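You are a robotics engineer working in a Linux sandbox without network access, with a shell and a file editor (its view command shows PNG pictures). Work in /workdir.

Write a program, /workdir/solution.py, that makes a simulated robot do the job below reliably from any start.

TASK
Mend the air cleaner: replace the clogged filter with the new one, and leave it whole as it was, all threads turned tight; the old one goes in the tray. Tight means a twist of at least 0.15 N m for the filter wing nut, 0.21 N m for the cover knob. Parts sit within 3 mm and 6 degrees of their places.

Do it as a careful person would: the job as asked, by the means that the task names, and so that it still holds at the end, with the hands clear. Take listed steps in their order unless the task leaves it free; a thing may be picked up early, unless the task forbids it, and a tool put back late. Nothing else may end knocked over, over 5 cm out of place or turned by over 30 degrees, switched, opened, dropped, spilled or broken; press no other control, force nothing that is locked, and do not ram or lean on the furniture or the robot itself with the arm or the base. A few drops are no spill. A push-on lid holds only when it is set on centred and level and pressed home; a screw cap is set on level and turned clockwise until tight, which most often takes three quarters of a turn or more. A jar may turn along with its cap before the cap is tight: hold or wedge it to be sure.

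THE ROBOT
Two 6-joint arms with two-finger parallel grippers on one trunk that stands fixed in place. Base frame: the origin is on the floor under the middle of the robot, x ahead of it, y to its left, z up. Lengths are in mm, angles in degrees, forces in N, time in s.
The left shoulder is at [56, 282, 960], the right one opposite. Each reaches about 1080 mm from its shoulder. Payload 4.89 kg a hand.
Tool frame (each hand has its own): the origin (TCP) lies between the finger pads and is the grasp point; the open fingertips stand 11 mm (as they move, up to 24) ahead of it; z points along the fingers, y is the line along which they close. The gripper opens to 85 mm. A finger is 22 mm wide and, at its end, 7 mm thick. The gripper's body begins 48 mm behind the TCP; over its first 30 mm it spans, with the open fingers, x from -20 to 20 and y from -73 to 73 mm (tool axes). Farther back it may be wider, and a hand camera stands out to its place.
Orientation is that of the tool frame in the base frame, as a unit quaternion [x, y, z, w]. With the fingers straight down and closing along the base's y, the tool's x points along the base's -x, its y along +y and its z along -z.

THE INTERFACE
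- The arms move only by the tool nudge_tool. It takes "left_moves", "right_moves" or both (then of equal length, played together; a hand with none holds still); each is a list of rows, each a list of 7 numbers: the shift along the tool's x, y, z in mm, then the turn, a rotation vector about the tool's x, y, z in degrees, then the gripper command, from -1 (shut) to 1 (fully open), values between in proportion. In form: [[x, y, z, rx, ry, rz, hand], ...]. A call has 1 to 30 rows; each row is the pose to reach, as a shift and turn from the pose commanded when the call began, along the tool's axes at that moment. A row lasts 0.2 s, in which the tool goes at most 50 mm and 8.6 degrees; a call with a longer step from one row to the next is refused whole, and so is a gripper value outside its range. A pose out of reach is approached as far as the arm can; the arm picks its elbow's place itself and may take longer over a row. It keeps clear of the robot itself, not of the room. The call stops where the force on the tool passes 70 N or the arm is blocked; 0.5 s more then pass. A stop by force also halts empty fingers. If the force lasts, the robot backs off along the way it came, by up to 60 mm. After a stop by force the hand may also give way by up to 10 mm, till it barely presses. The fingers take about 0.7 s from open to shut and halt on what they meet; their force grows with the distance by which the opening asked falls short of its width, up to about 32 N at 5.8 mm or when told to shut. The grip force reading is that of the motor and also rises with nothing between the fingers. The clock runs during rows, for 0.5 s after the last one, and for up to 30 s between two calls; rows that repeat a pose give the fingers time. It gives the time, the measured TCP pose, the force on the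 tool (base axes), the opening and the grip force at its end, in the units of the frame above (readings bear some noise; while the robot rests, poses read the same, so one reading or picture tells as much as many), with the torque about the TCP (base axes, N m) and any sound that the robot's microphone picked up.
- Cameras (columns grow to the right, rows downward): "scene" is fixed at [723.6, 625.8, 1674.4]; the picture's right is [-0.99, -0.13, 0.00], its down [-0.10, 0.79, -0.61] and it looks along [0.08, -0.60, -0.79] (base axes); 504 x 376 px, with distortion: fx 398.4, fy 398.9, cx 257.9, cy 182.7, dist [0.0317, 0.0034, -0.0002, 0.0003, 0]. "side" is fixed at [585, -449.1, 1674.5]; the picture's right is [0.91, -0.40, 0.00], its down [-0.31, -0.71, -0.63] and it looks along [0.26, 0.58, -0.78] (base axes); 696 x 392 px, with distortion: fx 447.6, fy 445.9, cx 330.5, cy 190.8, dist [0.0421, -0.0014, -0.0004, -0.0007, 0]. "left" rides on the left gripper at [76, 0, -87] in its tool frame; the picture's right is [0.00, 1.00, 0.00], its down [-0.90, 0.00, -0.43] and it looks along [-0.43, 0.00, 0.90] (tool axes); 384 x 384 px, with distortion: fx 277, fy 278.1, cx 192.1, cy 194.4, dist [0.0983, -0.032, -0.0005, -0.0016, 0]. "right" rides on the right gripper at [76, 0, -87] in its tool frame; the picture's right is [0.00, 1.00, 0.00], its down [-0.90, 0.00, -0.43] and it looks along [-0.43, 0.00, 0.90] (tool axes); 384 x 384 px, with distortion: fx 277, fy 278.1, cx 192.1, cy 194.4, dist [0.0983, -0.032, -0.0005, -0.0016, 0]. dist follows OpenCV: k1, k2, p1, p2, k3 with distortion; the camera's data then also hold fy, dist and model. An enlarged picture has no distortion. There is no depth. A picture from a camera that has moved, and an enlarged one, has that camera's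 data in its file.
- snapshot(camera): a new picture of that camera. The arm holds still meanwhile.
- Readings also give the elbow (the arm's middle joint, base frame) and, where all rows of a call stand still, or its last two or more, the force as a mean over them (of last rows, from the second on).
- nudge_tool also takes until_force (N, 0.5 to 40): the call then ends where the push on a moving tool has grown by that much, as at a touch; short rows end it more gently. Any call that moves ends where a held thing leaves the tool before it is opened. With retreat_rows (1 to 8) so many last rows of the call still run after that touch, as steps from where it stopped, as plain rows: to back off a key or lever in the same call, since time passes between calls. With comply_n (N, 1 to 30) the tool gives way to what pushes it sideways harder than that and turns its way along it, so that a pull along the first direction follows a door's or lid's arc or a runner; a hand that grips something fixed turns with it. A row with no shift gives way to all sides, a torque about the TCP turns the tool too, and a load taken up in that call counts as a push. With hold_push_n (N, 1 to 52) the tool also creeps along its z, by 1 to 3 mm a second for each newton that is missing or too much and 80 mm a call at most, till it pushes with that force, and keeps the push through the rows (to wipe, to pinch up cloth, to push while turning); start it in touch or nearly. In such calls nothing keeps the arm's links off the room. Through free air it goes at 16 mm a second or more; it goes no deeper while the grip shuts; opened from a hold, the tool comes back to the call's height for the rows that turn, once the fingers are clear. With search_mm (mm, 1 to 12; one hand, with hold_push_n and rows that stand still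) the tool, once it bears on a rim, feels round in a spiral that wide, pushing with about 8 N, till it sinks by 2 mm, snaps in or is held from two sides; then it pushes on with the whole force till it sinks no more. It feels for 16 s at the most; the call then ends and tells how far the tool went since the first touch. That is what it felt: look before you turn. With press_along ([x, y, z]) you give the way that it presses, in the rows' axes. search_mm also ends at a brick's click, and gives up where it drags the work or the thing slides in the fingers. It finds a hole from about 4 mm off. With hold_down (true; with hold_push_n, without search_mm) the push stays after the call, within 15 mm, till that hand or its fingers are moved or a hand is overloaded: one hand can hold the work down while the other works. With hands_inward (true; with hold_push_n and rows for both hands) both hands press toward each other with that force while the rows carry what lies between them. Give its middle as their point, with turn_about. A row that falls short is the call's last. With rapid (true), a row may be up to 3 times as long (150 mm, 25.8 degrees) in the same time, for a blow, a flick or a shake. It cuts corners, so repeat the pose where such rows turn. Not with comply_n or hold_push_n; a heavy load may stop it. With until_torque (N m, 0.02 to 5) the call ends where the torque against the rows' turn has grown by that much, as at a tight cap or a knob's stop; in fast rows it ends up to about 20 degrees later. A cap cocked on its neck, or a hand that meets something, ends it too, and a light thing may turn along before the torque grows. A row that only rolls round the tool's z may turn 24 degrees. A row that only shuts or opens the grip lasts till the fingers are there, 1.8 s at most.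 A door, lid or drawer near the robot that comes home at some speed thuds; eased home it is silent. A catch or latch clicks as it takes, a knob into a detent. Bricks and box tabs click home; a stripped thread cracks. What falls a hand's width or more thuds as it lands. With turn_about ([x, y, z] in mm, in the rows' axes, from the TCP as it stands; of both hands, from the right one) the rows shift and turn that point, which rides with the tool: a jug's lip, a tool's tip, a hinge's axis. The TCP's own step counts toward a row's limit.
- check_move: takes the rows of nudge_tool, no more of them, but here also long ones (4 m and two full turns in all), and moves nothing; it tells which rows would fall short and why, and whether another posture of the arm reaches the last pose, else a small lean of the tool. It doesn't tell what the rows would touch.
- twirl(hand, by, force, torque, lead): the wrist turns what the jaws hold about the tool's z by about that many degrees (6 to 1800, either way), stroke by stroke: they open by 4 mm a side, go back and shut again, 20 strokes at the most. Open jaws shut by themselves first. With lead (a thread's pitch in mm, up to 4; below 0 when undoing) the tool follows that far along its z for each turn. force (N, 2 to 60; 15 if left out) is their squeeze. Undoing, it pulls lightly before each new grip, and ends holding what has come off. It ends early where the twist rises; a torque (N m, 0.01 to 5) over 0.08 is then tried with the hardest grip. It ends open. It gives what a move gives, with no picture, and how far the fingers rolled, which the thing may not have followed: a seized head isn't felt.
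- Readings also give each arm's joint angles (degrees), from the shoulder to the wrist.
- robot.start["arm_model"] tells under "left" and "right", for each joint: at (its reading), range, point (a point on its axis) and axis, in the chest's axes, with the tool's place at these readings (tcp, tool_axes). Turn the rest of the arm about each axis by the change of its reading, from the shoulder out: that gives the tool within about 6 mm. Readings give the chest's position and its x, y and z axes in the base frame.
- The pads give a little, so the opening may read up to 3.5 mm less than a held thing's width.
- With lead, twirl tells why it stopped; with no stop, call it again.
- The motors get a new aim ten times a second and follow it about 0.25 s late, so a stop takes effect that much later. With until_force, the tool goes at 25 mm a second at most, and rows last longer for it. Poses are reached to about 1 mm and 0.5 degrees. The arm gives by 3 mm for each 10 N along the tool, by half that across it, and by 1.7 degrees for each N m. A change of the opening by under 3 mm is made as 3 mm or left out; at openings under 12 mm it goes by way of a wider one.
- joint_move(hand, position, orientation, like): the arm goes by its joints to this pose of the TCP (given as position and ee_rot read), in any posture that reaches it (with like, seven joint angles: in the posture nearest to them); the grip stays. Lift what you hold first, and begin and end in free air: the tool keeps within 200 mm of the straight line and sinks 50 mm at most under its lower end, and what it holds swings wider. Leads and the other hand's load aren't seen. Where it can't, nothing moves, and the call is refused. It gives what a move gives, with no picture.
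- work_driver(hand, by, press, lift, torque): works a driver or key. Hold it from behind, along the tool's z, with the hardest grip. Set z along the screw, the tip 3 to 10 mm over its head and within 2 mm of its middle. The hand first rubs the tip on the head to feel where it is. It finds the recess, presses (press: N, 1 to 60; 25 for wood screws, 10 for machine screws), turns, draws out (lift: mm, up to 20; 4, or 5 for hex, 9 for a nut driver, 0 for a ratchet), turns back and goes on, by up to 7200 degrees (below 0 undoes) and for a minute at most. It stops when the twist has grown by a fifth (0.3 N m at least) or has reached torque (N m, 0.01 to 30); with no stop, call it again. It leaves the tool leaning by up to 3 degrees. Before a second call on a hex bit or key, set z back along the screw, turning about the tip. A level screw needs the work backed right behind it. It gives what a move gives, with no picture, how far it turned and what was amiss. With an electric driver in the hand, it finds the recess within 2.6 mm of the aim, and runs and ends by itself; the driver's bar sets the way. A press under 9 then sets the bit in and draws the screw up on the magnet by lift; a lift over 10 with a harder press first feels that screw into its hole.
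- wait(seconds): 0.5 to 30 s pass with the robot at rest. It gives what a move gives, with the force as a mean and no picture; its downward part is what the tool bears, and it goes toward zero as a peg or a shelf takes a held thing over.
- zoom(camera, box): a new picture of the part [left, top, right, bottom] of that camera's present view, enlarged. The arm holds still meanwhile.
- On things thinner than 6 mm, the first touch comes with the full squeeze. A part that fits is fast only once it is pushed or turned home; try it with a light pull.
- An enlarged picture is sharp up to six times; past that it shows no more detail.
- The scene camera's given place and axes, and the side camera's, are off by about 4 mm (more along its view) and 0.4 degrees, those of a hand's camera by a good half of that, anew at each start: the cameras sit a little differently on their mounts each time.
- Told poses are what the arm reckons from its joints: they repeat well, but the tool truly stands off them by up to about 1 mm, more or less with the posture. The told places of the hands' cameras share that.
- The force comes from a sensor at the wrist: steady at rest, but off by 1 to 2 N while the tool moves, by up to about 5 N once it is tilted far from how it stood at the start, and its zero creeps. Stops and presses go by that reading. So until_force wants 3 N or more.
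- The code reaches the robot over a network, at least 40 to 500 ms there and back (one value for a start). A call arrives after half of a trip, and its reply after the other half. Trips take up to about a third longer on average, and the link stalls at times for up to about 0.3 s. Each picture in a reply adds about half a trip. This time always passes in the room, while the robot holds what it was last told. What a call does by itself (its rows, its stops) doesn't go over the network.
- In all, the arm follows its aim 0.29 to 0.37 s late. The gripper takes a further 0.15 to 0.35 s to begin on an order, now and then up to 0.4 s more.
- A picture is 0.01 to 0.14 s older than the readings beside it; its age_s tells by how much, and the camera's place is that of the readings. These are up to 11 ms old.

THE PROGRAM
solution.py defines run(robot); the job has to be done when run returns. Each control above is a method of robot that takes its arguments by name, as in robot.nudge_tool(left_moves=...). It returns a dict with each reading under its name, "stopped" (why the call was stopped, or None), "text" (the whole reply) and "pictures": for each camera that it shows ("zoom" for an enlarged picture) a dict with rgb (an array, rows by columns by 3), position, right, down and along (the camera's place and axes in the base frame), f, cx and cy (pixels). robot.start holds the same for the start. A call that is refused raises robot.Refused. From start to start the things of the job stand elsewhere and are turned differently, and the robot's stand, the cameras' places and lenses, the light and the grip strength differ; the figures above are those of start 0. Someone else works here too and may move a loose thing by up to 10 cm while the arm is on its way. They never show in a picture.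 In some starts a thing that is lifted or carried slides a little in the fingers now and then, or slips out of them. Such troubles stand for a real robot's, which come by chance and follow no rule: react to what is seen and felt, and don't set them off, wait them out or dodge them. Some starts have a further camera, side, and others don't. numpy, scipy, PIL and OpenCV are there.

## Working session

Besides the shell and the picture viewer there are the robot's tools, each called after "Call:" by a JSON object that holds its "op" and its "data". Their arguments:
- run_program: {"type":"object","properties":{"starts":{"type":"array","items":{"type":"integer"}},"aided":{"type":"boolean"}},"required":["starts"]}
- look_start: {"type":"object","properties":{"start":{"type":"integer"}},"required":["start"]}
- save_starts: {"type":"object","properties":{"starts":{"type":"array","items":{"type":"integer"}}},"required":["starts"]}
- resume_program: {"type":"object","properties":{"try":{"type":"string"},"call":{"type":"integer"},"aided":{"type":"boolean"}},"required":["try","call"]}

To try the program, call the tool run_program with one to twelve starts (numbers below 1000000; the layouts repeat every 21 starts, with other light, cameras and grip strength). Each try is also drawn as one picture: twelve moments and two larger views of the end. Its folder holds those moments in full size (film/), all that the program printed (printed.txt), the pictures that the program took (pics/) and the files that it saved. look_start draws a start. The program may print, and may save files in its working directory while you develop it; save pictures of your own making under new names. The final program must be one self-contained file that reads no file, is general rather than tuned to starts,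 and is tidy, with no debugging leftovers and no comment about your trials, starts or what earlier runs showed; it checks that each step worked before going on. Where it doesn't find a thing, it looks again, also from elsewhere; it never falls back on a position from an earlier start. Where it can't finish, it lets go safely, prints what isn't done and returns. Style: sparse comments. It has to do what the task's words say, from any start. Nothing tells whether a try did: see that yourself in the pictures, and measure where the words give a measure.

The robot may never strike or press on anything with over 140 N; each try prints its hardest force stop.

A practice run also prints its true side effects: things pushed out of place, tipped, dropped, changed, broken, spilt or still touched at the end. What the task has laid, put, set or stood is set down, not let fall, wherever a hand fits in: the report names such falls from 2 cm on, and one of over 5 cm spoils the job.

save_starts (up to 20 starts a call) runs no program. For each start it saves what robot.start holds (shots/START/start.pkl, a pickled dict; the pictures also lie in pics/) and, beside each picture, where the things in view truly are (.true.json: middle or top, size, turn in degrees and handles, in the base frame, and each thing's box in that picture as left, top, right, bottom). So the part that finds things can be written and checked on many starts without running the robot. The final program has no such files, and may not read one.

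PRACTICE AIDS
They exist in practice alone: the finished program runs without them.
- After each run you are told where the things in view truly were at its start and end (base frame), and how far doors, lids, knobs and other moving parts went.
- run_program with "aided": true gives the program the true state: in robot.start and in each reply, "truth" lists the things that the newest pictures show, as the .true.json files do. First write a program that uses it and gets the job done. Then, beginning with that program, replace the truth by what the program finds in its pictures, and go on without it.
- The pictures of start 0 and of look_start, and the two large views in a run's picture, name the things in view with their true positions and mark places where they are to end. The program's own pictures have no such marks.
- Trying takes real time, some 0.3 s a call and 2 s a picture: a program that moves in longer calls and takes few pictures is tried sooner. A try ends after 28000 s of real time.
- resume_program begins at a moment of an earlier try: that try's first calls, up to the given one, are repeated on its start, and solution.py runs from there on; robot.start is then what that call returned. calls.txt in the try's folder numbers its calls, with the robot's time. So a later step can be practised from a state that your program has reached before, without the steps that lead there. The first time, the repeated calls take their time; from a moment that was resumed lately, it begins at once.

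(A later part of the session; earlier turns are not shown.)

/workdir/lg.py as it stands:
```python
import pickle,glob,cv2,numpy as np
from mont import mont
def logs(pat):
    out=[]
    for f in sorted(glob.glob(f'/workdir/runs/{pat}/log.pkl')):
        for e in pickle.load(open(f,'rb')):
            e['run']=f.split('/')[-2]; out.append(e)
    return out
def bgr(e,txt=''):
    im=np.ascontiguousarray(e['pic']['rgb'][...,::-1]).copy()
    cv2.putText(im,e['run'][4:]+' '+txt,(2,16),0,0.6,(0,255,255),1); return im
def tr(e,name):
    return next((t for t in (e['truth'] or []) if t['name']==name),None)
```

```bash
cd /workdir && grep -n '' runs/017_start1/trace.txt | sed -n '140,160p;270,420p' | cut -c1-200
```

```text
140: 216.2 > lift_off wing nut
141: 216.2 > spot_on_stud wing nut
142: 219.0     play l 8 [819.  150.8 995.4   0.    0. ] at [818.8 150.9 994.6] 0 w 81.8 Fz 0.1 Mz 0.01  
143: 219.0   inspect#19 left wing nut [819.  150.9 915.9] yaw 90 tilt 0 moved [ 0.   0.1 -1. ] q 0.62 true [820.0, 150.0, 917.0] yaw -90.0 tilt 0
144: 222.5     play l 12 [819.  150.8 990.4 -89.6  -0. ] at [819.2 150.9 991.2] -90 w 81.8 Fz 0.5 Mz 0.01  
145: 223.9     play l 1 [819.  150.8 990.4 -89.6  -0. ] at [819.1 150.9 991.1] -90 w 50.2 Fz 0.7 Mz 0.0  
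146: 227.1     play l 2 [819.  150.8 932.3 -89.6   0. ] at [819.2 151.  932.1] -90 w 50.2 Fz 0.4 Mz 0.0 {'until_force': 6} 
147: 228.7     play l 1 [819.2 151.  932.1 -89.8  -0.2] at [819.7 151.  932.2] -90 w 16.8 Fz 0.2 Mz 0.01  
148: 231.1     play l 8 [819.  150.8 932.8  90.    0. ] at [819.6 149.1 932.5] 90 w 16.5 Fz 0.8 Mz -0.03  
149: 232.3     play l 2 [819.  150.8 935.8  90.    0. ] at [819.6 149.2 932.5] 90 w 16.5 Fz -4.1 Mz -0.03  
150: 234.3     play l 1 [819.  150.8 935.8  90.    0. ] at [819.6 149.1 932.5] 90 w 50.5 Fz 0.8 Mz 0.0  
151: 239.7     play l 23 [819.  150.8 932.8 -90.    0. ] at [818.2 151.8 936.2] -90 w 50.5 Fz -0.1 Mz 0.01  
152: 240.6     play l 1 [819.  150.8 932.8 -90.    0. ] at [818.8 151.1 932.6] -90 w 50.5 Fz 0.1 Mz 0.01  
153: 241.6     play l 1 [819.  150.8 932.8 -90.    0. ] at [819.6 151.2 932.6] -90 w 50.5 Fz 0.1 Mz 0.01  
154: 242.6     play l 1 [819.  150.8 932.8 -90.    0. ] at [818.5 150.3 932.8] -90 w 50.5 Fz 0.9 Mz 0.01  
155: 243.6     play l 1 [819.  150.8 932.8 -90.    0. ] at [819.5 151.2 932.6] -90 w 50.5 Fz 0.1 Mz 0.0  
156: 245.2     play l 1 [819.  150.8 932.8 -90.    0. ] at [819.7 151.2 932.7] -90 w 16.5 Fz 0.3 Mz 0.01  
157: 247.6     play l 8 [819.  150.8 933.3  90.    0. ] at [819.8 149.2 933.2] 90 w 16.5 Fz -0.1 Mz -0.03  
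158: 248.8     play l 2 [819.  150.8 936.3  90.    0. ] at [819.7 149.3 933.2] 90 w 16.5 Fz -6.1 Mz -0.03  
159: 250.8     play l 1 [819.  150.8 936.3  90.    0. ] at [819.7 149.2 933.1] 90 w 50.5 Fz 0.0 Mz 0.0  
160: 256.1     play l 23 [819.  150.8 933.3 -90.    0. ] at [817.9 152.6 936.8] -90 w 50.5 Fz 0.6 Mz 0.0  
270: 446.6     play l 7 [819.  150.8 990.4   0.    0. ] at [818.3 151.7 990.6] 0 w 50.5 Fz 0.6 Mz -0.02  
271: 448.1     play l 1 [819.  150.8 990.4   0.    0. ] at [818.4 151.9 990.8] 0 w 72.3 Fz 0.5 Mz 0.0  
272: 452.4     play l 3 [819.  150.8 904.4   0.    0. ] at [819.8 150.5 904.9] 0 w 72.3 Fz 0.9 Mz 0.0 {'until_force': 6} 
273: 453.4     play l 1 [819.  150.8 904.4   0.    0. ] at [819.  150.8 904.1] 0 w 72.3 Fz 0.8 Mz 0.01  
274: 454.4     play l 1 [819.  150.8 904.4   0.    0. ] at [819.1 150.8 904.2] 0 w 72.3 Fz 1.0 Mz 0.0  
275: 456.0     play l 1 [819.1 150.8 904.2   0.1  -0. ] at [819.3 150.7 904.9] 0 w 47.2 Fz 0.3 Mz 0.01  
276: 461.0     play l 3 [ 819.   150.8 1010.5    0.1    0. ] at [ 818.7  150.4 1011. ] 0 w 47.2 Fz -0.5 Mz -0.01 {'until_force': 15} 
277: 461.0 > free_spot  [819.  150.8 739.4] clogged filter
278: 461.0 > set_down left [700.  -10.  739.4]
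279: 462.2     play l 1 [ 818.7  150.4 1034.4    0.1    0.2] at [ 818.6  150.5 1034.2] 0 w 47.2 Fz -0.3 Mz -0.01  
280: 464.4     play l 7 [700.2  -9.8 869.4   0.    0. ] at [699.1 -10.1 870.3] 0 w 47.2 Fz 0.1 Mz 0.02  
281: 465.5     play l 2 [700.2  -9.8 808.4   0.    0. ] at [699.4  -9.8 809.6] 0 w 45.9 Fz 2.0 Mz 0.01  
282: 466.3 PRINT the clogged filter slipped out of the fingers; trying again.
283: 466.3 > relocate clogged filter
284: 468.4 > find clogged filter
285: 468.4   snap#21 left
286: 468.4   inspect#22 left clogged filter [698.  -22.7 764.2] yaw 2 tilt 0 moved [ 1.8 -0.2 -0.1] q 0.78 true [700.0, -24.0, 765.0] yaw -75.0 tilt 0
287: 468.4 > pick clogged filter 
288: 470.6     play l 1 [699.1 -10.  824.4  -0.3   0. ] at [699.2  -9.9 822.2] 0 w 0.0 Fz 0.4 Mz -0.01  
289: 475.3     play l 15 [ 450.  420. 1150.    0.    0.] at [ 451.4  420.3 1148.1] 0 w 0.0 Fz 0.1 Mz -0.01  
290: 479.3     play r 15 [698.2 -22.8 828.2   0.    0. ] at [697.1 -24.4 825.5] 0 w 85.1 Fz 0.7 Mz 0.0  
291: 480.6     play r 1 [698.2 -22.8 828.2   0.    0. ] at [697.4 -24.5 825.8] 0 w 72.3 Fz 0.3 Mz 0.02  
292: 480.6   inspect#23 right clogged filter [701.5 -24.5 764.4] yaw 2 tilt 1 moved [ 3.6 -1.7  0.2] q 0.77 true [700.0, -24.0, 765.0] yaw -75.0 tilt 0
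293: 482.3     play r 1 [701.7 -24.5 828.3   0.    0. ] at [701.6 -24.3 827.9] 0 w 72.3 Fz 0.3 Mz -0.01  
294: 483.3     play r 1 [701.7 -24.5 828.3   0.    0. ] at [701.2 -24.3 828.8] 0 w 72.3 Fz -0.3 Mz -0.02  
295: 484.3     play r 1 [701.7 -24.5 828.3   0.    0. ] at [702.2 -24.6 827.8] 0 w 72.3 Fz -0.1 Mz -0.01  
296: 485.3     play r 1 [701.7 -24.5 828.3   0.    0. ] at [701.2 -24.4 829. ] 0 w 72.3 Fz 0.1 Mz 0.0  
297: 487.8     play r 2 [701.7 -24.5 786.5   0.    0. ] at [701.5 -24.5 786.6] 0 w 72.3 Fz 0.5 Mz 0.0 {'until_force': 5} 
298: 487.8   inspect#24 right clogged filter [701.9 -24.3 764.5] yaw 1 tilt 1 moved [0.5 0.2 0.2] q 0.79 true [700.0, -24.0, 765.0] yaw -75.0 tilt 0
299: 490.3     play r 1 [701.7 -24.5 786.5   0.    0. ] at [701.4 -24.5 786.9] 0 w 45.5 Fz 0.8 Mz 0.0  
300: 491.7     play r 3 [701.7 -24.5 828.3   0.    0. ] at [701.6 -24.4 828.8] 0 w 45.5 Fz -0.2 Mz -0.03  
301: 493.8     play r 5 [ 815.1 -161.7  901.5    0.     0. ] at [ 814.5 -162.6  901.7] 0 w 45.5 Fz 0.6 Mz -0.03  
302: 493.8   inspect#25 right tray [ 859.3 -161.1  752. ] yaw 0 tilt 0 moved [-0.8  0.6  0.1] q 0.45 true [860.0, -160.0, 752.0] yaw -90.0 tilt 0
303: 493.8 > set_down right [ 859.3 -161.1  743.5]
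304: 495.6     play r 3 [ 858.9 -161.1  812.9    0.     0. ] at [ 858.9 -160.8  812.5] 0 w 45.5 Fz 0.4 Mz 0.0  
305: 498.3     play r 12 [ 858.9 -161.1  778.9    0.     0. ] at [ 859.1 -160.8  790.9] 0 w 45.5 Fz 1.7 Mz 0.01 {'until_force': 4} stopped in row 11 (right hand): the force on the tool changed by as m
306: 499.7     play r 1 [ 859.1 -160.8  790.9   -0.    -0. ] at [ 859.1 -160.8  790.8] 0 w 71.9 Fz 0.1 Mz 0.0  
307: 501.1     play r 3 [ 859.1 -160.8  839.7    0.     0. ] at [ 859.  -161.   839.8] 0 w 71.9 Fz 1.0 Mz -0.01  
308: 501.1   inspect#26 right clogged filter [ 859.5 -161.5  768.4] yaw 0 tilt 0 moved [ 0.1 -0.7  0. ] q 0.71 true [858.0, -161.0, 769.0] yaw -75.0 tilt 0
309: 501.1   inspect#27 right tray [ 858.9 -163.4  752.2] yaw 0 tilt 0 moved [-0.4 -2.3  0.1] q 0.46 true [860.0, -160.0, 752.0] yaw -90.0 tilt 0
310: 501.1 > pick new filter 
311: 506.2     play r 15 [ 450. -420. 1150.    0.    0.] at [ 450.  -418.9 1149.9] 0 w 71.9 Fz 0.6 Mz 0.0  
312: 510.0     play l 15 [801.7  60.8 850.7  45.   15. ] at [801.2  60.1 851.4] 45 w 0.0 Fz 1.2 Mz -0.01  
313: 511.7     play l 1 [801.7  60.8 850.7  45.   15. ] at [801.2  60.5 851. ] 45 w 72.3 Fz 0.4 Mz 0.03  
314: 511.7   inspect#28 left new filter [815.8  73.1 764.3] yaw 4 tilt 0 moved [ 0.3 -1.5 -0. ] q 0.75 true [818.0, 73.0, 765.0] yaw 129.0 tilt 0
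315: 513.3     play l 1 [802.   59.3 850.7  45.   15. ] at [802.3  59.4 850.8] 45 w 72.3 Fz -0.3 Mz 0.01  
316: 516.7     play l 2 [813.8  71.1 788.6  45.   15. ] at [814.4  71.4 788.7] 45 w 72.3 Fz 0.6 Mz 0.02 {'until_force': 5} 
317: 516.7   inspect#29 left new filter [815.7  72.7 764. ] yaw 4 tilt 0 moved [ 0.  -0.3 -0.2] q 0.69 true [818.0, 73.0, 765.0] yaw 129.0 tilt 0
318: 519.3     play l 1 [813.8  71.1 788.6  45.   15. ] at [814.3  71.4 788.8] 45 w 46.9 Fz 0.0 Mz 0.03  
319: 521.1     play l 5 [802.   59.3 850.7  45.   15. ] at [801.8  59.7 851. ] 45 w 46.9 Fz -0.6 Mz -0.01  
320: 521.1 > free_spot  [803.5  61.2 801.6] new filter
321: 521.1 > set_down left [710.  -20.  739.4]
322: 523.1     play l 6 [707.9 -20.1 810.8   0.   15. ] at [708.1 -20.  810.3] 0 w 46.9 Fz -0.4 Mz -0.02  
323: 525.7     play l 12 [707.9 -20.1 776.8   0.   15. ] at [708.2 -20.4 788.8] 0 w 46.9 Fz 1.0 Mz 0.0 {'until_force': 4} stopped in row 10 (left hand): the force on the tool changed by as much as was
324: 527.3     play l 1 [708.2 -20.4 788.8   0.   15.1] at [708.2 -20.5 788.9] 0 w 71.9 Fz 0.2 Mz -0.01  
325: 528.7     play l 3 [695.5 -20.4 835.9   0.   15.1] at [695.2 -19.8 836.4] 0 w 71.9 Fz -0.2 Mz -0.02  
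326: 528.7   inspect#30 left new filter [710.4 -19.7 764.2] yaw -39 tilt 0 moved [ 0.1  0.4 -0.1] q 0.66 true [712.0, -20.0, 765.0] yaw 84.0 tilt 0
327: 528.7 > pick new filter 
328: 530.4     play l 2 [710.5 -19.7 828.1   0.    0. ] at [710.2 -20.3 827.9] 0 w 71.9 Fz 0.5 Mz -0.01  
329: 530.4   inspect#31 left new filter [710.1 -19.5 764.2] yaw -35 tilt 0 moved [-0.2  0.2 -0. ] q 0.74 true [712.0, -20.0, 765.0] yaw 84.0 tilt 0
330: 532.1     play l 1 [710.3 -19.5 828.1   0.    0. ] at [710.7 -18.8 828.1] 0 w 71.9 Fz 1.2 Mz 0.0  
331: 533.0     play l 1 [710.3 -19.5 828.1   0.    0. ] at [710.3 -19.9 828.1] 0 w 71.9 Fz 0.6 Mz 0.0  
332: 534.0     play l 1 [710.3 -19.5 828.1   0.    0. ] at [710.2 -19.9 828. ] 0 w 71.9 Fz 1.3 Mz -0.01  
333: 535.0     play l 1 [710.3 -19.5 828.1   0.    0. ] at [710.4 -18.9 828.1] 0 w 71.9 Fz 0.1 Mz 0.01  
334: 537.5     play l 2 [710.3 -19.5 786.3   0.    0. ] at [710.8 -19.  786. ] 0 w 71.9 Fz 1.4 Mz 0.0 {'until_force': 5} 
335: 537.5   inspect#32 left new filter [710.  -19.6 764.1] yaw -36 tilt 1 moved [-0.1 -0.1 -0.1] q 0.79 true [712.0, -20.0, 765.0] yaw 84.0 tilt 0
336: 540.0     play l 1 [710.3 -19.5 786.3   0.    0. ] at [710.8 -19.1 786.3] 0 w 47.2 Fz 1.5 Mz 0.01  
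337: 541.4     play l 3 [710.3 -19.5 828.1   0.    0. ] at [710.8 -19.1 827.8] 0 w 47.2 Fz 0.1 Mz 0.0  
338: 541.4 > mount new filter
339: 542.7     play l 2 [710.8 -19.1 869.4  -0.3   0.1] at [710.6 -19.1 869.3] 0 w 47.2 Fz 0.3 Mz -0.01  
340: 544.9     play l 7 [ 819.8  151.  1034.4    0.     0. ] at [ 818.7  150.8 1035.2] 0 w 47.2 Fz -0.6 Mz -0.01  
341: 545.9     play l 1 [ 819.8  151.  1012.4    0.     0. ] at [ 818.6  150.9 1013.3] 0 w 47.2 Fz 0.3 Mz 0.0  
342: 545.9   hold#33 True [-0.   0.5 47.6] tilt 1.2 [818.3 151.4 990.6] true [819.0, 151.0, 992.0] yaw 84.0 tilt 1
343: 547.2     play l 1 [ 819.6  150.6 1001.     0.     0. ] at [ 819.8  150.5 1000.8] 0 w 47.2 Fz 0.4 Mz 0.0  
344: 552.8     play l 25 [819.6 150.6 901.    0.    0. ] at [819.9 150.2 911.6] 0 w 46.9 Fz 0.7 Mz 0.0 {'until_force': 4} stopped in row 25 (left hand): the force on the tool changed by as much as was
345: 570.6     play l 2 [819.9 150.2 911.6   0.1  -0.1] at [818.5 150.3 904.4] 0 w 46.9 Fz 5.7 Mz 0.02 {'hold_push_n': 8, 'search_mm': 4} 
346: 570.6        time: 570.6
347:left_position: [818.5, 150.3, 904.4]
348:left_ee_rot: [-0.003, 1.0, -0.001, 0.004]
349:left_force: [8.7, -4.3, 5.7]
350:left_mean force: [0.07, -0.03, 6.35]
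351:left_moment: [-0.06, -0.05, 0.02]
352:left_gripper_width: 46.9
353:left_grasp_force: 40.1
354:left_joint angles: [10.0, 47.4, 0.0, 57.6, 105.5, 89.9, 10.3]
355:left_elbow: [367.1, 359.2, 1246.9]
356:right_position: [450.0, -419.0, 1149.8]
357:right_ee_rot: [0.0, 1.0,
358: 570.6   hold#34 True [ 0.   0.7 47.7] tilt 1.3 [818.3 151.  881.6] true [819.0, 150.0, 883.0] yaw 84.0 tilt 0
359: 573.5     play l 1 [818.5 150.3 904.4   0.3   0.5] at [816.  152.  901.4] 0 w 71.9 Fz 0.4 Mz 0.01  
360: 573.5 > spot_on_stud new filter
361: 574.8     play l 3 [819.  150.8 995.4   0.    0. ] at [818.6 150.5 995.3] 0 w 71.9 Fz 0.3 Mz -0.01  
362: 574.8   inspect#35 left new filter [818.4 150.6 882.6] yaw -33 tilt 1 moved [-0.  -0.2  0.3] q 0.73 true [819.0, 150.0, 883.0] yaw 84.0 tilt 0
363: 574.8 > pick wing nut 
364: 577.4     play l 7 [690.6 281.1 800.4 -15.    0. ] at [691.4 282.4 800.9] -15 w 71.9 Fz 1.1 Mz 0.01  
365: 579.0     play l 1 [690.6 281.1 800.4 -15.    0. ] at [691.4 282.2 801. ] -15 w 50.2 Fz 1.1 Mz 0.0  
366: 579.0   inspect#36 left wing nut [690.8 281.  748.9] yaw 165 tilt 0 moved [ 0.2 -0.1 -0. ] q 0.72 true [692.0, 280.0, 749.0] yaw 165.0 tilt 0
367: 580.4     play l 1 [690.8 281.  800.4 -15.1   0. ] at [691.2 281.  800. ] -15 w 50.2 Fz 0.6 Mz 0.01  
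368: 581.4     play l 1 [690.8 281.  800.4 -15.1   0. ] at [690.  280.3 800. ] -15 w 50.2 Fz 0.7 Mz -0.01  
369: 582.3     play l 1 [690.8 281.  800.4 -15.1   0. ] at [691.3 281.2 801.1] -15 w 50.2 Fz 0.9 Mz 0.0  
370: 583.3     play l 1 [690.8 281.  800.4 -15.1   0. ] at [690.3 281.3 799.9] -15 w 50.2 Fz 0.2 Mz 0.0  
371: 585.5     play l 1 [690.8 281.  765.2 -15.1   0. ] at [689.9 281.2 764.4] -15 w 50.2 Fz 0.9 Mz 0.01 {'until_force': 5} 
372: 585.5   inspect#37 left wing nut [690.7 281.1 748.9] yaw 165 tilt 0 moved [-0.2  0.1 -0. ] q 0.85 true [692.0, 280.0, 749.0] yaw 165.0 tilt 0
373: 588.1     play l 1 [690.8 281.  765.2 -15.1   0. ] at [689.9 281.2 764.4] -15 w 16.8 Fz 1.1 Mz 0.01  
374: 589.5     play l 3 [690.8 281.  800.4 -15.1   0. ] at [690.5 281.  800.2] -15 w 16.8 Fz -0.2 Mz 0.0  
375: 589.5 > mount wing nut
376: 590.6     play l 1 [690.5 281.  824.4 -15.1   0. ] at [689.9 281.1 823.9] -15 w 16.8 Fz 0.7 Mz -0.01  
377: 592.8     play l 7 [ 818.   150.8 1004.4    0.     0. ] at [ 817.3  150.1 1003.6] 0 w 16.8 Fz -0.1 Mz -0.01  
378: 593.7     play l 1 [818.  150.8 990.4   0.    0. ] at [817.5 150.2 990.4] 0 w 16.8 Fz 0.5 Mz 0.01  
379: 593.7   hold#38 True [-1.1  0.6 25.9] tilt 0.1 [818.5 150.9 974. ] true [820.0, 150.0, 975.0] yaw 179.0 tilt 0
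380: 595.1     play l 1 [817.9 150.2 979.3   0.    0. ] at [817.6 149.9 978.9] 0 w 16.8 Fz 0.5 Mz 0.02  
381: 596.0     play l 1 [817.9 150.2 979.3   0.    0. ] at [817.6 149.9 978.8] 0 w 16.8 Fz 0.7 Mz 0.0  
382: 597.0     play l 1 [817.9 150.2 979.3   0.    0. ] at [818.5 149.9 980.1] 0 w 16.8 Fz 0.7 Mz 0.0  
383: 598.0     play l 1 [817.9 150.2 979.3   0.    0. ] at [817.4 150.2 978.6] 0 w 16.8 Fz 0.2 Mz 0.0  
384: 601.1     play l 11 [817.9 150.2 935.3   0.    0. ] at [817.5 150.2 938.4] 0 w 16.8 Fz 1.1 Mz 0.02 {'until_force': 4} stopped in row 11 (left hand): the force on the tool changed by as much as wa
385: 602.8     play l 1 [817.5 150.2 938.4   0.1  -0.1] at [817.5 150.2 938.4] 0 w 49.5 Fz 0.8 Mz 0.02  
386: 602.8 > tighten wing nut
387: 603.8     play l 1 [819.  150.8 938.3   0.3   0. ] at [819.1 150.7 938.6] 1 w 49.5 Fz 0.7 Mz 0.0  
388: 604.8     play l 1 [819.  150.8 938.3   0.3   0. ] at [819.1 151.5 938.2] 0 w 49.5 Fz 0.8 Mz 0.0  
389: 605.8     play l 1 [819.  150.8 938.3   0.3   0. ] at [818.8 150.4 938.3] 0 w 49.5 Fz 0.8 Mz 0.0  
390: 606.8     play l 1 [819.  150.8 938.3   0.3   0. ] at [818.7 150.3 938.1] 0 w 49.5 Fz 0.6 Mz 0.0  
391: 607.8     play l 1 [819.  150.8 938.3   0.3   0. ] at [818.7 151.4 938.2] 0 w 49.5 Fz 0.8 Mz 0.0  
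392: 609.4     play l 1 [819.  150.8 938.3   0.3   0. ] at [819.2 150.3 938.4] 0 w 16.8 Fz 0.6 Mz 0.0  
393: 610.9     play l 4 [819.  150.8 937.3 -90.    0. ] at [819.8 150.9 937.9] -90 w 16.8 Fz 2.2 Mz 0.03 {'until_torque': 0.15} 
394: 612.5     play l 1 [819.  150.8 937.3 -90.    0. ] at [820.  151.8 937. ] -90 w 49.5 Fz 0.8 Mz 0.0  
395: 617.9     play l 23 [819.  150.8 938.   90.    0. ] at [818.7 150.5 938.2] 90 w 49.5 Fz 0.7 Mz 0.0  
396: 619.5     play l 1 [818.7 150.5 938.2  90.    0.2] at [819.8 150.6 938.6] 90 w 16.8 Fz 0.7 Mz -0.01  
397: 621.9     play l 8 [819.  150.8 936.8 -90.    0. ] at [819.8 150.  938.1] -90 w 16.8 Fz 1.7 Mz 0.01 {'until_torque': 0.15} 
398: 623.9     play l 1 [819.  150.8 936.8 -90.    0. ] at [819.9 149.9 938.1] -90 w 49.5 Fz 0.6 Mz -0.01  
399: 626.3     play l 8 [819.  150.8 937.5  90.    0. ] at [818.  151.5 936.7] 90 w 49.5 Fz 0.9 Mz 0.0  
400: 627.3     play l 1 [819.  150.8 937.5  90.    0. ] at [818.9 151.  937.8] 90 w 49.5 Fz 0.2 Mz 0.0  
401: 628.9     play l 1 [818.9 151.  937.8  90.1  -0.1] at [819.9 150.9 937.5] 90 w 16.8 Fz 0.6 Mz 0.0  
402: 631.3     play l 8 [819.  150.8 936.3 -90.    0. ] at [819.8 149.4 937. ] -90 w 16.8 Fz 1.4 Mz 0.02 {'until_torque': 0.15} 
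403: 633.1     play l 1 [819.  150.8 936.3 -90.    0. ] at [819.8 149.3 937. ] -90 w 49.5 Fz 0.0 Mz 0.0  
404: 638.5     play l 23 [819.  150.8 937.   90.    0. ] at [818.5 151.7 935.9] 90 w 49.5 Fz 0.9 Mz 0.0  
405: 639.5     play l 1 [819.  150.8 937.   90.    0. ] at [818.5 152.  936.9] 90 w 49.5 Fz 0.7 Mz -0.01  
406: 640.5     play l 1 [819.  150.8 937.   90.    0. ] at [819.1 150.8 936.8] 90 w 49.5 Fz 0.5 Mz -0.01  
407: 641.5     play l 1 [819.  150.8 937.   90.    0. ] at [819.2 149.6 937.8] 90 w 49.5 Fz 0.7 Mz -0.01  
408: 642.4     play l 1 [819.  150.8 937.   90.    0. ] at [819.3 151.6 937.2] 90 w 49.5 Fz 0.6 Mz 0.0  
409: 644.0     play l 1 [819.  150.8 937.   90.    0. ] at [819.7 151.6 937.1] 90 w 16.8 Fz 0.6 Mz 0.01  
410: 646.4     play l 8 [819.  150.8 935.8 -90.    0. ] at [819.5 149.  936.5] -90 w 16.8 Fz 2.0 Mz 0.01 {'until_torque': 0.15} 
411: 648.4     play l 1 [819.  150.8 935.8 -90.    0. ] at [819.6 149.  936.5] -90 w 49.5 Fz 0.9 Mz 0.0  
412: 653.8     play l 23 [819.  150.8 936.5  90.    0. ] at [818.5 153.  935.5] 90 w 49.5 Fz 0.8 Mz 0.01  
413: 654.8     play l 1 [819.  150.8 936.5  90.    0. ] at [819.  150.9 936.5] 90 w 49.5 Fz 0.6 Mz -0.01  
414: 655.8     play l 1 [819.  150.8 936.5  90.    0. ] at [819.  150.9 936.5] 90 w 49.5 Fz 1.3 Mz -0.01  
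415: 657.4     play l 1 [819.  150.9 936.5  90.2  -0.2] at [819.9 151.  937. ] 90 w 16.8 Fz 2.3 Mz 0.0  
416: 659.8     play l 8 [819.  150.8 935.3 -90.    0. ] at [819.7 149.4 936.4] -90 w 16.8 Fz 2.1 Mz 0.01 {'until_torque': 0.15} 
417: 661.6     play l 1 [819.  150.8 935.3 -90.    0. ] at [819.7 149.4 936.3] -90 w 49.5 Fz 1.0 Mz -0.01  
418: 667.0     play l 23 [819.  150.8 936.   90.    0. ] at [818.3 152.3 935.2] 90 w 49.5 Fz 0.7 Mz 0.01  
419: 668.1     play l 1 [819.  150.8 936.   90.    0. ] at [818.4 150.1 936.3] 90 w 49.5 Fz 0.7 Mz 0.0  
420: 669.1     play l 1 [819.  150.8 936.   90.    0. ] at [818.7 151.3 936.2] 90 w 49.5 Fz 0.7 Mz 0.0  
```

```bash
cd /workdir && grep -n '' runs/017_start1/trace.txt | sed -n '420,600p' | cut -c1-170 | awk 'NR>60'
```

```text
480: 768.4 TIGHT wing nut
481: 768.4 > spot_on_stud wing nut
482: 769.4     play l 1 [819.4 150.6 959.4 -68.2   0.1] at [819.5 150.4 958.7] -69 w 50.2 Fz 0.7 Mz -0.01  
483: 771.9     play l 9 [819.  150.8 995.4   0.    0. ] at [818.9 150.6 994.1] -1 w 50.2 Fz 0.5 Mz -0.01  
484: 771.9   inspect#39 left wing nut [819.1 150.7 915.6] yaw 141 tilt 0 moved [ 0.2 -0.1 -1.3] q 0.63 true [820.0, 150.0, 917.0] yaw 141.0 tilt 0
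485: 771.9 > pick cover 
486: 775.1     play l 8 [841.5 430.4 858.7   0.    0. ] at [841.1 431.2 859.3] 0 w 50.2 Fz 0.8 Mz 0.01  
487: 776.7     play l 1 [841.5 430.4 858.7   0.    0. ] at [841.2 430.7 859.2] 0 w 81.8 Fz 1.0 Mz 0.0  
488: 776.7   inspect#40 left cover [841.4 430.5 780.4] yaw -2 tilt 0 moved [-0.1  0.1  0. ] q 0.84 true [843.0, 430.0, 781.0] yaw -90.0 tilt 0
489: 778.2     play l 1 [841.4 430.5 858.8   0.    0. ] at [841.2 430.7 859.2] 0 w 81.8 Fz 0.5 Mz 0.0  
490: 779.2     play l 1 [841.4 430.5 858.8   0.    0. ] at [841.1 430.8 859.4] 0 w 81.8 Fz 0.8 Mz -0.01  
491: 780.2     play l 1 [841.4 430.5 858.8   0.    0. ] at [842.1 430.6 858.2] 0 w 81.8 Fz 0.8 Mz 0.0  
492: 781.2     play l 1 [841.4 430.5 858.8   0.    0. ] at [840.9 429.7 858.4] 0 w 81.8 Fz 0.9 Mz 0.01  
493: 783.9     play l 2 [841.4 430.5 809.8   0.    0. ] at [840.8 429.8 809.9] 0 w 81.8 Fz 0.9 Mz 0.02 {'until_force': 5} 
494: 783.9   inspect#41 left cover [841.7 430.6 780.6] yaw 1 tilt 0 moved [0.3 0.  0.2] q 0.76 true [843.0, 430.0, 781.0] yaw -90.0 tilt 0
495: 786.5     play l 1 [841.4 430.5 809.8   0.    0. ] at [840.8 429.8 810.1] 0 w 58.1 Fz 0.8 Mz 0.02  
496: 788.0     play l 4 [841.4 430.5 858.8   0.    0. ] at [840.8 430.  859. ] 0 w 58.1 Fz -0.5 Mz -0.01  
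497: 788.0 > mount cover
498: 789.9 PRINT the cover slipped out of the fingers; trying again.
499: 789.9 > relocate cover
500: 792.1 > find cover
501: 792.1   snap#42 left
502: 792.1   inspect#43 left cover [985.1 252.  780.4] yaw -5 tilt 0 moved [-1.9 -0.1 -0. ] q 0.32 true [846.0, 340.0, 769.0] yaw -126.0 tilt 90
503: 792.1   inspect#44 left cover [958.6 266.4 780.4] yaw 0 tilt 0 moved [ -4.  -19.5  -0. ] q 0.27 true [846.0, 340.0, 769.0] yaw -126.0 tilt 90
504: 792.1   snap#45 scene
505: 792.1   inspect#46 scene cover [875.6 256.7 780.4] yaw -6 tilt 0 moved [-2.1 -2.9  0. ] q 0.13 true [846.0, 340.0, 769.0] yaw -126.0 tilt 90
506: 792.1   inspect#47 scene cover [891.2 529.3 780.4] yaw -9 tilt 0 moved [-2.4 15.9 -0. ] q 0.13 true [846.0, 340.0, 769.0] yaw -126.0 tilt 90
507: 792.1   inspect#48 scene cover [832.7 191.2 780.4] yaw 7 tilt 0 moved [12.1  6.6  0. ] q 0.17 true [846.0, 340.0, 769.0] yaw -126.0 tilt 90
508: 792.1   snap#49 side
509: 792.1   inspect#50 side cover [766.9 444.  780.4] yaw 4 tilt 0 moved [ -8.3 -12.8   0. ] q 0.16 true [846.0, 340.0, 769.0] yaw -126.0 tilt 90
510: 792.1   inspect#51 side cover [757.8 -60.6 780.4] yaw -3 tilt 0 moved [-1.4 -5.5 -0. ] q 0.12 true [846.0, 340.0, 769.0] yaw -126.0 tilt 90
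511: 792.1   inspect#52 side cover [1125.   232.4  780.4] yaw 1 tilt 0 moved [18.4 11.7  0. ] q 0.21 true [846.0, 340.0, 769.0] yaw -126.0 tilt 90
512: 797.6     play l 3 [ 758.8  273.8 1039.4    0.     0. ] at [ 758.4  273.9 1039. ] 0 w 0.0 Fz 0.8 Mz 0.0  
513: 799.6     play l 1 [ 758.8  273.8 1039.4    0.     0. ] at [ 758.1  273.8 1039.3] 0 w 85.1 Fz 0.7 Mz 0.0  
514: 799.6   snap#53 left
515: 801.5     play l 3 [ 658.8  273.8 1039.4    0.    -0. ] at [ 658.8  274.1 1039.1] 0 w 85.1 Fz 0.5 Mz 0.01  
516: 801.5   snap#54 left
517: 803.6     play l 5 [ 738.8  423.8 1039.4  -35.     0. ] at [ 739.5  423.6 1040.4] -35 w 85.1 Fz 1.2 Mz 0.02  
518: 803.6   snap#55 left
519: 803.6   inspect#56 left cover [840.5 350.6 780.4] yaw -4 tilt 0 moved [1.8 3.7 0. ] q 0.15 true [846.0, 340.0, 769.0] yaw -126.0 tilt 90
520: 808.0     play l 9 [ 738.8  123.8 1039.4   35.     0. ] at [ 738.7  124.3 1039.6] 35 w 85.1 Fz 0.7 Mz 0.0  
521: 808.0   snap#57 left
522: 808.0   inspect#58 left cover [861.2 173.4 780.4] yaw 1 tilt 0 moved [-11.8  -3.6   0. ] q 0.21 true [846.0, 340.0, 769.0] yaw -126.0 tilt 90
523: 812.9     play l 12 [ 708.8  593.8 1039.4    0.     0. ] at [ 706.9  592.6 1038.9] 0 w 85.1 Fz 0.1 Mz 0.01  
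524: 812.9   snap#59 left
525: 816.2     play l 9 [ 450.  420. 1150.    0.    0.] at [ 450.9  419.8 1150.1] 0 w 85.1 Fz 1.1 Mz 0.0  
526: 819.5     play r 12 [ 708.8  -46.2 1039.4    0.     0. ] at [ 708.1  -46.  1038.1] 0 w 71.9 Fz 0.7 Mz -0.01  
527: 820.9     play r 1 [ 708.8  -46.2 1039.4    0.     0. ] at [ 708.   -46.3 1038.4] 0 w 84.8 Fz 0.8 Mz -0.01  
528: 820.9   snap#60 right
529: 820.9   inspect#61 right cover [1083.8  138.1  780.4] yaw 1 tilt 0 moved [-0.5  0.   0. ] q 0.24 true [846.0, 340.0, 769.0] yaw -126.0 tilt 90
530: 820.9   inspect#62 right cover [1030.3  120.2  780.4] yaw 3 tilt 0 moved [-2.8  2.9 -0. ] q 0.22 true [846.0, 340.0, 769.0] yaw -126.0 tilt 90
531: 820.9 PRINT Not finished: the cover can't be found.
532: 820.9 > withdraw 
533: 823.8     play l 1 [ 450.  420. 1150.    0.    0.] at [ 449.3  420.9 1150.2] 0 w 85.1 Fz 0.8 Mz 0.01  
534: 827.0     play r 12 [ 450. -420. 1150.    0.    0.] at [ 450.1 -420.  1150.4] 0 w 84.8 Fz 1.6 Mz -0.01  
```

```bash
cd /workdir && sed -n '462,481p' runs/017_start1/trace.txt | cut -c1-200; cat runs/017_start1/printed.txt | tail -30; grep -n -i "pick new" runs/017_start2/trace.txt | head -3; awk '/> pick new/{c++} c>=1 && c<=2' runs/017_start2/trace.txt | cut -c1-220 | head -40
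```

```text
 744.3     play l 1 [819.  150.9 933.4  90.    0.2] at [819.5 150.6 933.5] 90 w 16.8 Fz 0.3 Mz 0.0  
 747.0     play l 8 [819.  150.8 932.5 -90.    0. ] at [819.7 149.7 933.1] -90 w 16.8 Fz 2.7 Mz 0.01 {'until_torque': 0.15} 
 748.5     play l 1 [819.  150.8 932.5 -90.    0. ] at [818.4 150.3 932.6] -90 w 49.5 Fz 0.9 Mz 0.0  
 751.0     play l 8 [819.  150.8 933.2  90.    0. ] at [819.  151.3 933. ] 90 w 49.5 Fz 0.7 Mz 0.0  
 752.0     play l 1 [819.  150.8 933.2  90.    0. ] at [819.  151.2 933. ] 90 w 49.5 Fz 0.6 Mz 0.0  
 753.0     play l 1 [819.  150.8 933.2  90.    0. ] at [818.8 150.1 933. ] 90 w 49.5 Fz 1.3 Mz 0.01  
 754.0     play l 1 [819.  150.8 933.2  90.    0. ] at [819.  151.2 933.3] 90 w 49.5 Fz 1.0 Mz 0.01  
 755.0     play l 1 [819.  150.8 933.2  90.    0. ] at [819.  151.2 933.4] 90 w 49.5 Fz 1.2 Mz 0.0  
 756.8     play l 1 [819.  150.8 933.2  90.    0. ] at [819.9 150.9 933.6] 90 w 16.8 Fz 0.9 Mz 0.0  
 758.8     play l 8 [819.  150.8 932.5 -90.    0. ] at [819.  150.5 933.3] -28 w 16.5 Fz 0.6 Mz -0.13 {'until_torque': 0.15} stopped in row 7 (left hand): the torque grew by the amount asked; the comm
 759.8     play l 1 [819.  150.8 932.5 -33.9   0. ] at [819.1 150.6 933.3] -33 w 16.5 Fz 3.4 Mz 0.16  
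 760.8     play l 1 [819.  150.8 932.5 -39.9   0. ] at [819.1 150.6 933.3] -39 w 16.5 Fz 3.2 Mz 0.23  
 761.8     play l 1 [819.  150.8 932.5 -45.9   0. ] at [819.1 150.7 933.2] -45 w 16.8 Fz 3.7 Mz 0.25  
 762.7     play l 1 [819.  150.8 932.5 -51.9   0. ] at [819.2 150.8 933.1] -51 w 16.8 Fz 3.9 Mz 0.25  
 763.7     play l 1 [819.  150.8 932.5 -57.9   0. ] at [819.3 150.6 933.1] -57 w 16.8 Fz 2.9 Mz 0.34  
 764.9     play l 1 [819.  150.8 932.5 -63.9   0. ] at [819.4 150.6 933.1] -63 w 16.8 Fz 4.3 Mz 0.45  
 765.9     play l 1 [819.  150.8 932.5 -69.9   0. ] at [819.4 150.6 933.1] -68 w 16.8 Fz 3.9 Mz 0.48  
 768.4     play l 1 [819.  150.8 932.5 -69.9   0. ] at [819.4 150.6 933.1] -68 w 50.2 Fz 1.6 Mz 0.0  
 768.4 TIGHT wing nut
 768.4 > spot_on_stud wing nut
466 the clogged filter slipped out of the fingers; trying again.
571 searched new filter
790 the cover slipped out of the fingers; trying again.
821 Not finished: the cover can't be found.
cpu 19
286: 435.4 > pick new filter 
300: 453.3 > pick new filter 
314: 468.4 > pick new filter 
 435.4 > pick new filter 
 438.5     play r 5 [ 660.9 -162.2  872.5  -29.9   15.2] at [ 660.9 -162.3  872.6] -30 w 72.5 Fz -0.4 Mz -0.03  
 440.3     play r 5 [820.  -50.3 872.5 -60.   30. ] at [820.4 -50.2 872.1] -60 w 72.5 Fz -0.3 Mz -0.07  
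 441.7     play r 1 [820.  -50.3 872.5 -60.   30. ] at [820.5 -50.5 871.7] -60 w 61.2 Fz -0.7 Mz -0.09  
 441.7   inspect#26 right new filter [847.9 -94.9 765.5] yaw -3 tilt 0 moved [ 3.5 -2.4  0. ] q 0.64 true [847.0, -95.0, 765.0] yaw 7.0 tilt 0
 443.6     play r 1 [820.  -50.3 872.5 -60.   30. ] at [820.5 -50.5 871.8] -60 w 72.5 Fz -0.3 Mz -0.06  
 444.6     play r 1 [823.5 -52.7 865.5 -60.   30. ] at [823.5 -52.5 865.7] -60 w 72.5 Fz 0.3 Mz -0.04  
 448.9     play r 3 [845.2 -90.3 790.4 -60.   30. ] at [843.4 -86.7 797.8] -60 w 72.5 Fz 1.5 Mz -0.06 {'until_force': 5} stopped in row 3 (right hand): the force on the tool changed by as much as was asked; the commanded
 451.1     play r 6 [823.5 -52.7 865.5 -60.   30. ] at [823.2 -52.7 865.5] -60 w 72.5 Fz -0.7 Mz -0.07  
 451.1 PRINT the hand met something beside the new filter; trying again.
 451.1 > relocate new filter
 453.3 > find new filter
 453.3   snap#27 right
 453.3   inspect#28 right new filter [848.3 -95.9 765.4] yaw 1 tilt 0 moved [-0.7  0.4 -0.1] q 0.68 true [847.0, -95.0, 765.0] yaw 7.0 tilt 0
 453.3 > pick new filter 
 455.3     play r 1 [823.8 -53.5 865.4 -60.   30. ] at [823.9 -53.6 865.7] -60 w 72.5 Fz -0.3 Mz -0.06  
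 455.3   inspect#29 right new filter [848.2 -95.7 765.4] yaw 3 tilt 0 moved [-0.1  0.2 -0.1] q 0.68 true [847.0, -95.0, 765.0] yaw 7.0 tilt 0
 457.0     play r 1 [823.7 -53.3 865.4 -60.   30. ] at [824.1 -53.4 864.9] -60 w 72.5 Fz -0.5 Mz -0.1  
 458.0     play r 1 [823.7 -53.3 865.4 -60.   30. ] at [823.4 -52.8 865.9] -60 w 72.5 Fz -0.8 Mz -0.12  
 459.0     play r 1 [823.7 -53.3 865.4 -60.   30. ] at [824.4 -53.8 864.7] -61 w 72.5 Fz 1.5 Mz -0.1  
 460.0     play r 1 [823.7 -53.3 865.4 -60.   30. ] at [823.5 -52.9 865.8] -60 w 72.5 Fz -0.3 Mz -0.05  
 464.3     play r 3 [845.4 -90.9 790.2 -60.   30. ] at [843.7 -87.6 797.6] -60 w 72.5 Fz 1.0 Mz -0.15 {'until_force': 5} stopped in row 3 (right hand): the force on the tool changed by as much as was asked; the commanded
 466.3     play r 6 [823.7 -53.3 865.4 -60.   30. ] at [822.9 -52.6 865.5] -60 w 72.5 Fz -0.6 Mz -0.04  
 466.3 PRINT the hand met something beside the new filter; trying again.
 466.3 > relocate new filter
 468.4 > find new filter
 468.4   snap#30 right
 468.4   inspect#31 right new filter [848.3 -95.7 765.4] yaw 2 tilt 0 moved [ 0.5 -1.5 -0.1] q 0.68 true [847.0, -95.0, 765.0] yaw 7.0 tilt 0
```

```bash
cd /workdir && cat dev.py mont.py; ls runs/017_start2/pics | head -100 | tr '\n' ' '; ls shots | tr '\n' ' '; ls shots/2
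```

```text
import glob
for f in sorted(glob.glob('/workdir/src/[0-3]*.py')): exec(open(f).read())
from lg import *
np.set_printoptions(suppress=True, precision=2, linewidth=170)
Z7=np.zeros(7)
CAL=pickle.load(open('/workdir/cal.pkl','rb'))
SHAPES={'cover knob':KNOB,'air cleaner cover':COVER,'clogged filter':FILTER,'new filter':FILTER,'filter wing nut':NUT}
NAME=dict(knob='cover knob',cover='air cleaner cover',nut='filter wing nut',old='clogged filter',filter='new filter')
def tpose(e,n):
    T=tr(e,n); return None if T is None else Pose(turned(T['yaw']),np.array([*T['centre'][:2],T['centre'][2]-SHAPES[n].middle[2]]))
def draw(v, shape=None, pose=None, k=2, gain=True, txt='', im=None):
    if im is None:
        im=np.ascontiguousarray(v.rgb[...,::-1])
        if gain:
            g=np.log(im.astype(np.float32)+6); lo,hi=np.percentile(g,[0.5,99.5]); im=np.clip((g-lo)/(hi-lo)*255,0,255).astype(np.uint8)
        im=cv2.resize(im,None,fx=k,fy=k,interpolation=cv2.INTER_CUBIC)
    if pose is not None:
        W=pose(shape.points[shape.edges(v,pose)]); sh=v.shows(W)
        for p,s in zip(v.project(W),sh): cv2.circle(im,(int(((p[0]+.5)*k-.5)*16),int(((p[1]+.5)*k-.5)*16)),int(9*k),(0,0,255) if s else (255,128,0),-1,cv2.LINE_AA,4)
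    cv2.putText(im,txt,(4,14*k),0,0.5*k,(0,255,255),k)
    return im
import sys,cv2,numpy as np
def mont(files,out,cols,size=None,label=True):
    ims=[cv2.imread(f) if isinstance(f,str) else f for f in files]
    if size is None: size=(ims[0].shape[1],ims[0].shape[0])
    r=[]
    for f,i in zip(files,ims):
        s=min(size[0]/i.shape[1],size[1]/i.shape[0])
        i=cv2.resize(i,(int(i.shape[1]*s),int(i.shape[0]*s)),interpolation=cv2.INTER_AREA if s<1 else cv2.INTER_CUBIC)
        c=np.zeros((size[1],size[0],3),np.uint8); c[:i.shape[0],:i.shape[1]]=i
        if label and isinstance(f,str): cv2.putText(c,f[-28:].replace('pics/',''),(2,12),0,0.4,(0,255,255),1)
        r.append(c)
    while len(r)%cols: r.append(np.zeros_like(r[0]))
    cv2.imwrite(out,np.vstack([np.hstack(r[i:i+cols]) for i in range(0,len(r),cols)]))
if __name__=='__main__':
    out=sys.argv[1];cols=int(sys.argv[2]);w=int(sys.argv[3]);h=int(sys.argv[4])
    mont(sys.argv[5:],out,cols,(w,h))
000_left.json 000_left.png 000_right.json 000_right.png 000_scene.json 000_scene.png 000_side.json 000_side.png 003_left.json 003_left.png 004_zoom.json 004_zoom.png 006_right.json 006_right.png 007_zoom.json 007_zoom.png 008_left.json 008_left.png 009_right.json 009_right.png 010_scene.json 010_scene.png 011_left.json 011_left.png 012_zoom.json 012_zoom.png 013_left.json 013_left.png 014_zoom.json 014_zoom.png 015_zoom.json 015_zoom.png 016_zoom.json 016_zoom.png 017_right.json 017_right.png 018_zoom.json 018_zoom.png 022_zoom.json 022_zoom.png 025_zoom.json 025_zoom.png 027_zoom.json 027_zoom.png 029_zoom.json 029_zoom.png 140_zoom.json 140_zoom.png 158_zoom.json 158_zoom.png 161_zoom.json 161_zoom.png 289_zoom.json 289_zoom.png 303_zoom.json 303_zoom.png 309_zoom.json 309_zoom.png 310_zoom.json 310_zoom.png 314_zoom.json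 314_zoom.png 320_right.json 320_right.png 321_zoom.json 321_zoom.png 323_zoom.json 323_zoom.png 332_right.json 332_right.png 333_zoom.json 333_zoom.png 335_zoom.json 335_zoom.png 339_right.json 339_right.png 340_zoom.json 340_zoom.png 342_zoom.json 342_zoom.png 351_right.json 351_right.png 352_zoom.json 352_zoom.png 354_zoom.json 354_zoom.png 363_right.json 363_right.png 364_zoom.json 364_zoom.png 366_zoom.json 366_zoom.png 374_right.json 374_right.png 375_zoom.json 375_zoom.png 377_zoom.json 377_zoom.png 386_right.json 386_right.png 0 1 10 11 12 13 14 15 16 17 18 19 2 20 21 22 23 24 25 26 27 28 29 3 30 31 32 33 34 35 36 37 38 39 4 5 6 7 8 9 pics
start.pkl
```

```bash
cd /workdir && python3 mont.py v/a.png 3 500 400 runs/017_start2/pics/{000_side,000_scene,013_left,320_right,017_right}.png runs/017_start2/film/$(ls runs/017_start2/film | tail -1); ls runs/017_start2/film; sed -n '270,286p' runs/017_start2/trace.txt | cut -c1-200; tail -22 runs/017_start2/calls.txt | cut -c1-250 | head -5
```

```text
00_0s.png
01_23s.png
02_58s.png
03_83s.png
04_107s.png
05_152s.png
06_191s.png
07_269s.png
08_334s.png
09_413s.png
10_568s.png
11_615s.png
 414.8     play r 1 [ 820.9 -149.3  905.6    0.     0. ] at [ 820.8 -149.1  906.2] 0 w 72.5 Fz 0.4 Mz 0.01  
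 415.8     play r 1 [ 820.9 -149.3  905.6    0.     0. ] at [ 821.  -149.5  905.3] 0 w 72.5 Fz 0.4 Mz 0.01  
 416.8     play r 1 [ 820.9 -149.3  905.6    0.     0. ] at [ 821.1 -149.6  905.2] 0 w 72.5 Fz 0.2 Mz 0.01  
 419.0     play r 1 [ 820.9 -149.3  905.6    0.     0. ] at [ 821.2 -149.6  905.5] 0 w 47.1 Fz -0.3 Mz 0.01  
 424.1     play r 3 [ 820.9 -149.3 1011.7    0.     0. ] at [ 820.8 -149.8 1011.7] 0 w 47.1 Fz 0.1 Mz 0.0 {'until_force': 15} 
 425.1     play r 1 [ 820.8 -149.8 1035.6    0.1   -0.3] at [ 821.  -150.  1035.3] 0 w 47.1 Fz -0.2 Mz -0.01  
 426.9     play r 5 [ 757.8 -273.9  930.6   -0.     0. ] at [ 758.6 -273.8  931.2] 0 w 47.1 Fz 0.1 Mz 0.01  
 427.9     play r 1 [ 757.8 -273.9  902.7    0.     0. ] at [ 758.6 -273.9  903. ] 0 w 47.1 Fz 0.0 Mz 0.01  
 427.9   inspect#23 right tray [ 805.6 -274.3  753.1] yaw 27 tilt 0 moved [ 2.8 -0.4 -0. ] q 0.44 true [802.0, -274.0, 752.0] yaw 116.0 tilt 0
 427.9 > set_down right [ 805.6 -274.3  744.6]
 429.7     play r 3 [ 805.3 -274.2  813.6    0.     0. ] at [ 805.8 -274.1  813.1] 0 w 47.1 Fz 0.9 Mz 0.0  
 432.4     play r 12 [ 805.3 -274.2  779.6    0.     0. ] at [ 806.  -274.1  791.7] 0 w 47.1 Fz 1.5 Mz 0.0 {'until_force': 4} stopped in row 10 (right hand): the force on the tool changed by as much a
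 434.0     play r 1 [ 806.  -274.1  791.7    0.1    0.3] at [ 806.  -274.1  791.7] 0 w 72.5 Fz 1.1 Mz 0.01  
 435.4     play r 3 [ 805.7 -274.1  840.5    0.1    0.3] at [ 805.6 -274.   840.3] 0 w 72.5 Fz -0.2 Mz 0.01  
 435.4   inspect#24 right clogged filter [ 806.3 -274.5  769.5] yaw 2 tilt 0 moved [-0.3 -0.5 -0. ] q 0.61 true [805.0, -275.0, 769.0] yaw -90.0 tilt 0
 435.4   inspect#25 right tray [ 804.6 -273.4  753.1] yaw 26 tilt 0 moved [-1.   0.9  0. ] q 0.51 true [802.0, -274.0, 752.0] yaw 116.0 tilt 0
 435.4 > pick new filter 
370 583.8 s snapshot
371 584.2 s zoom
372 585.6 s nudge_tool
373 585.8 s zoom
374 587.2 s nudge_tool
```

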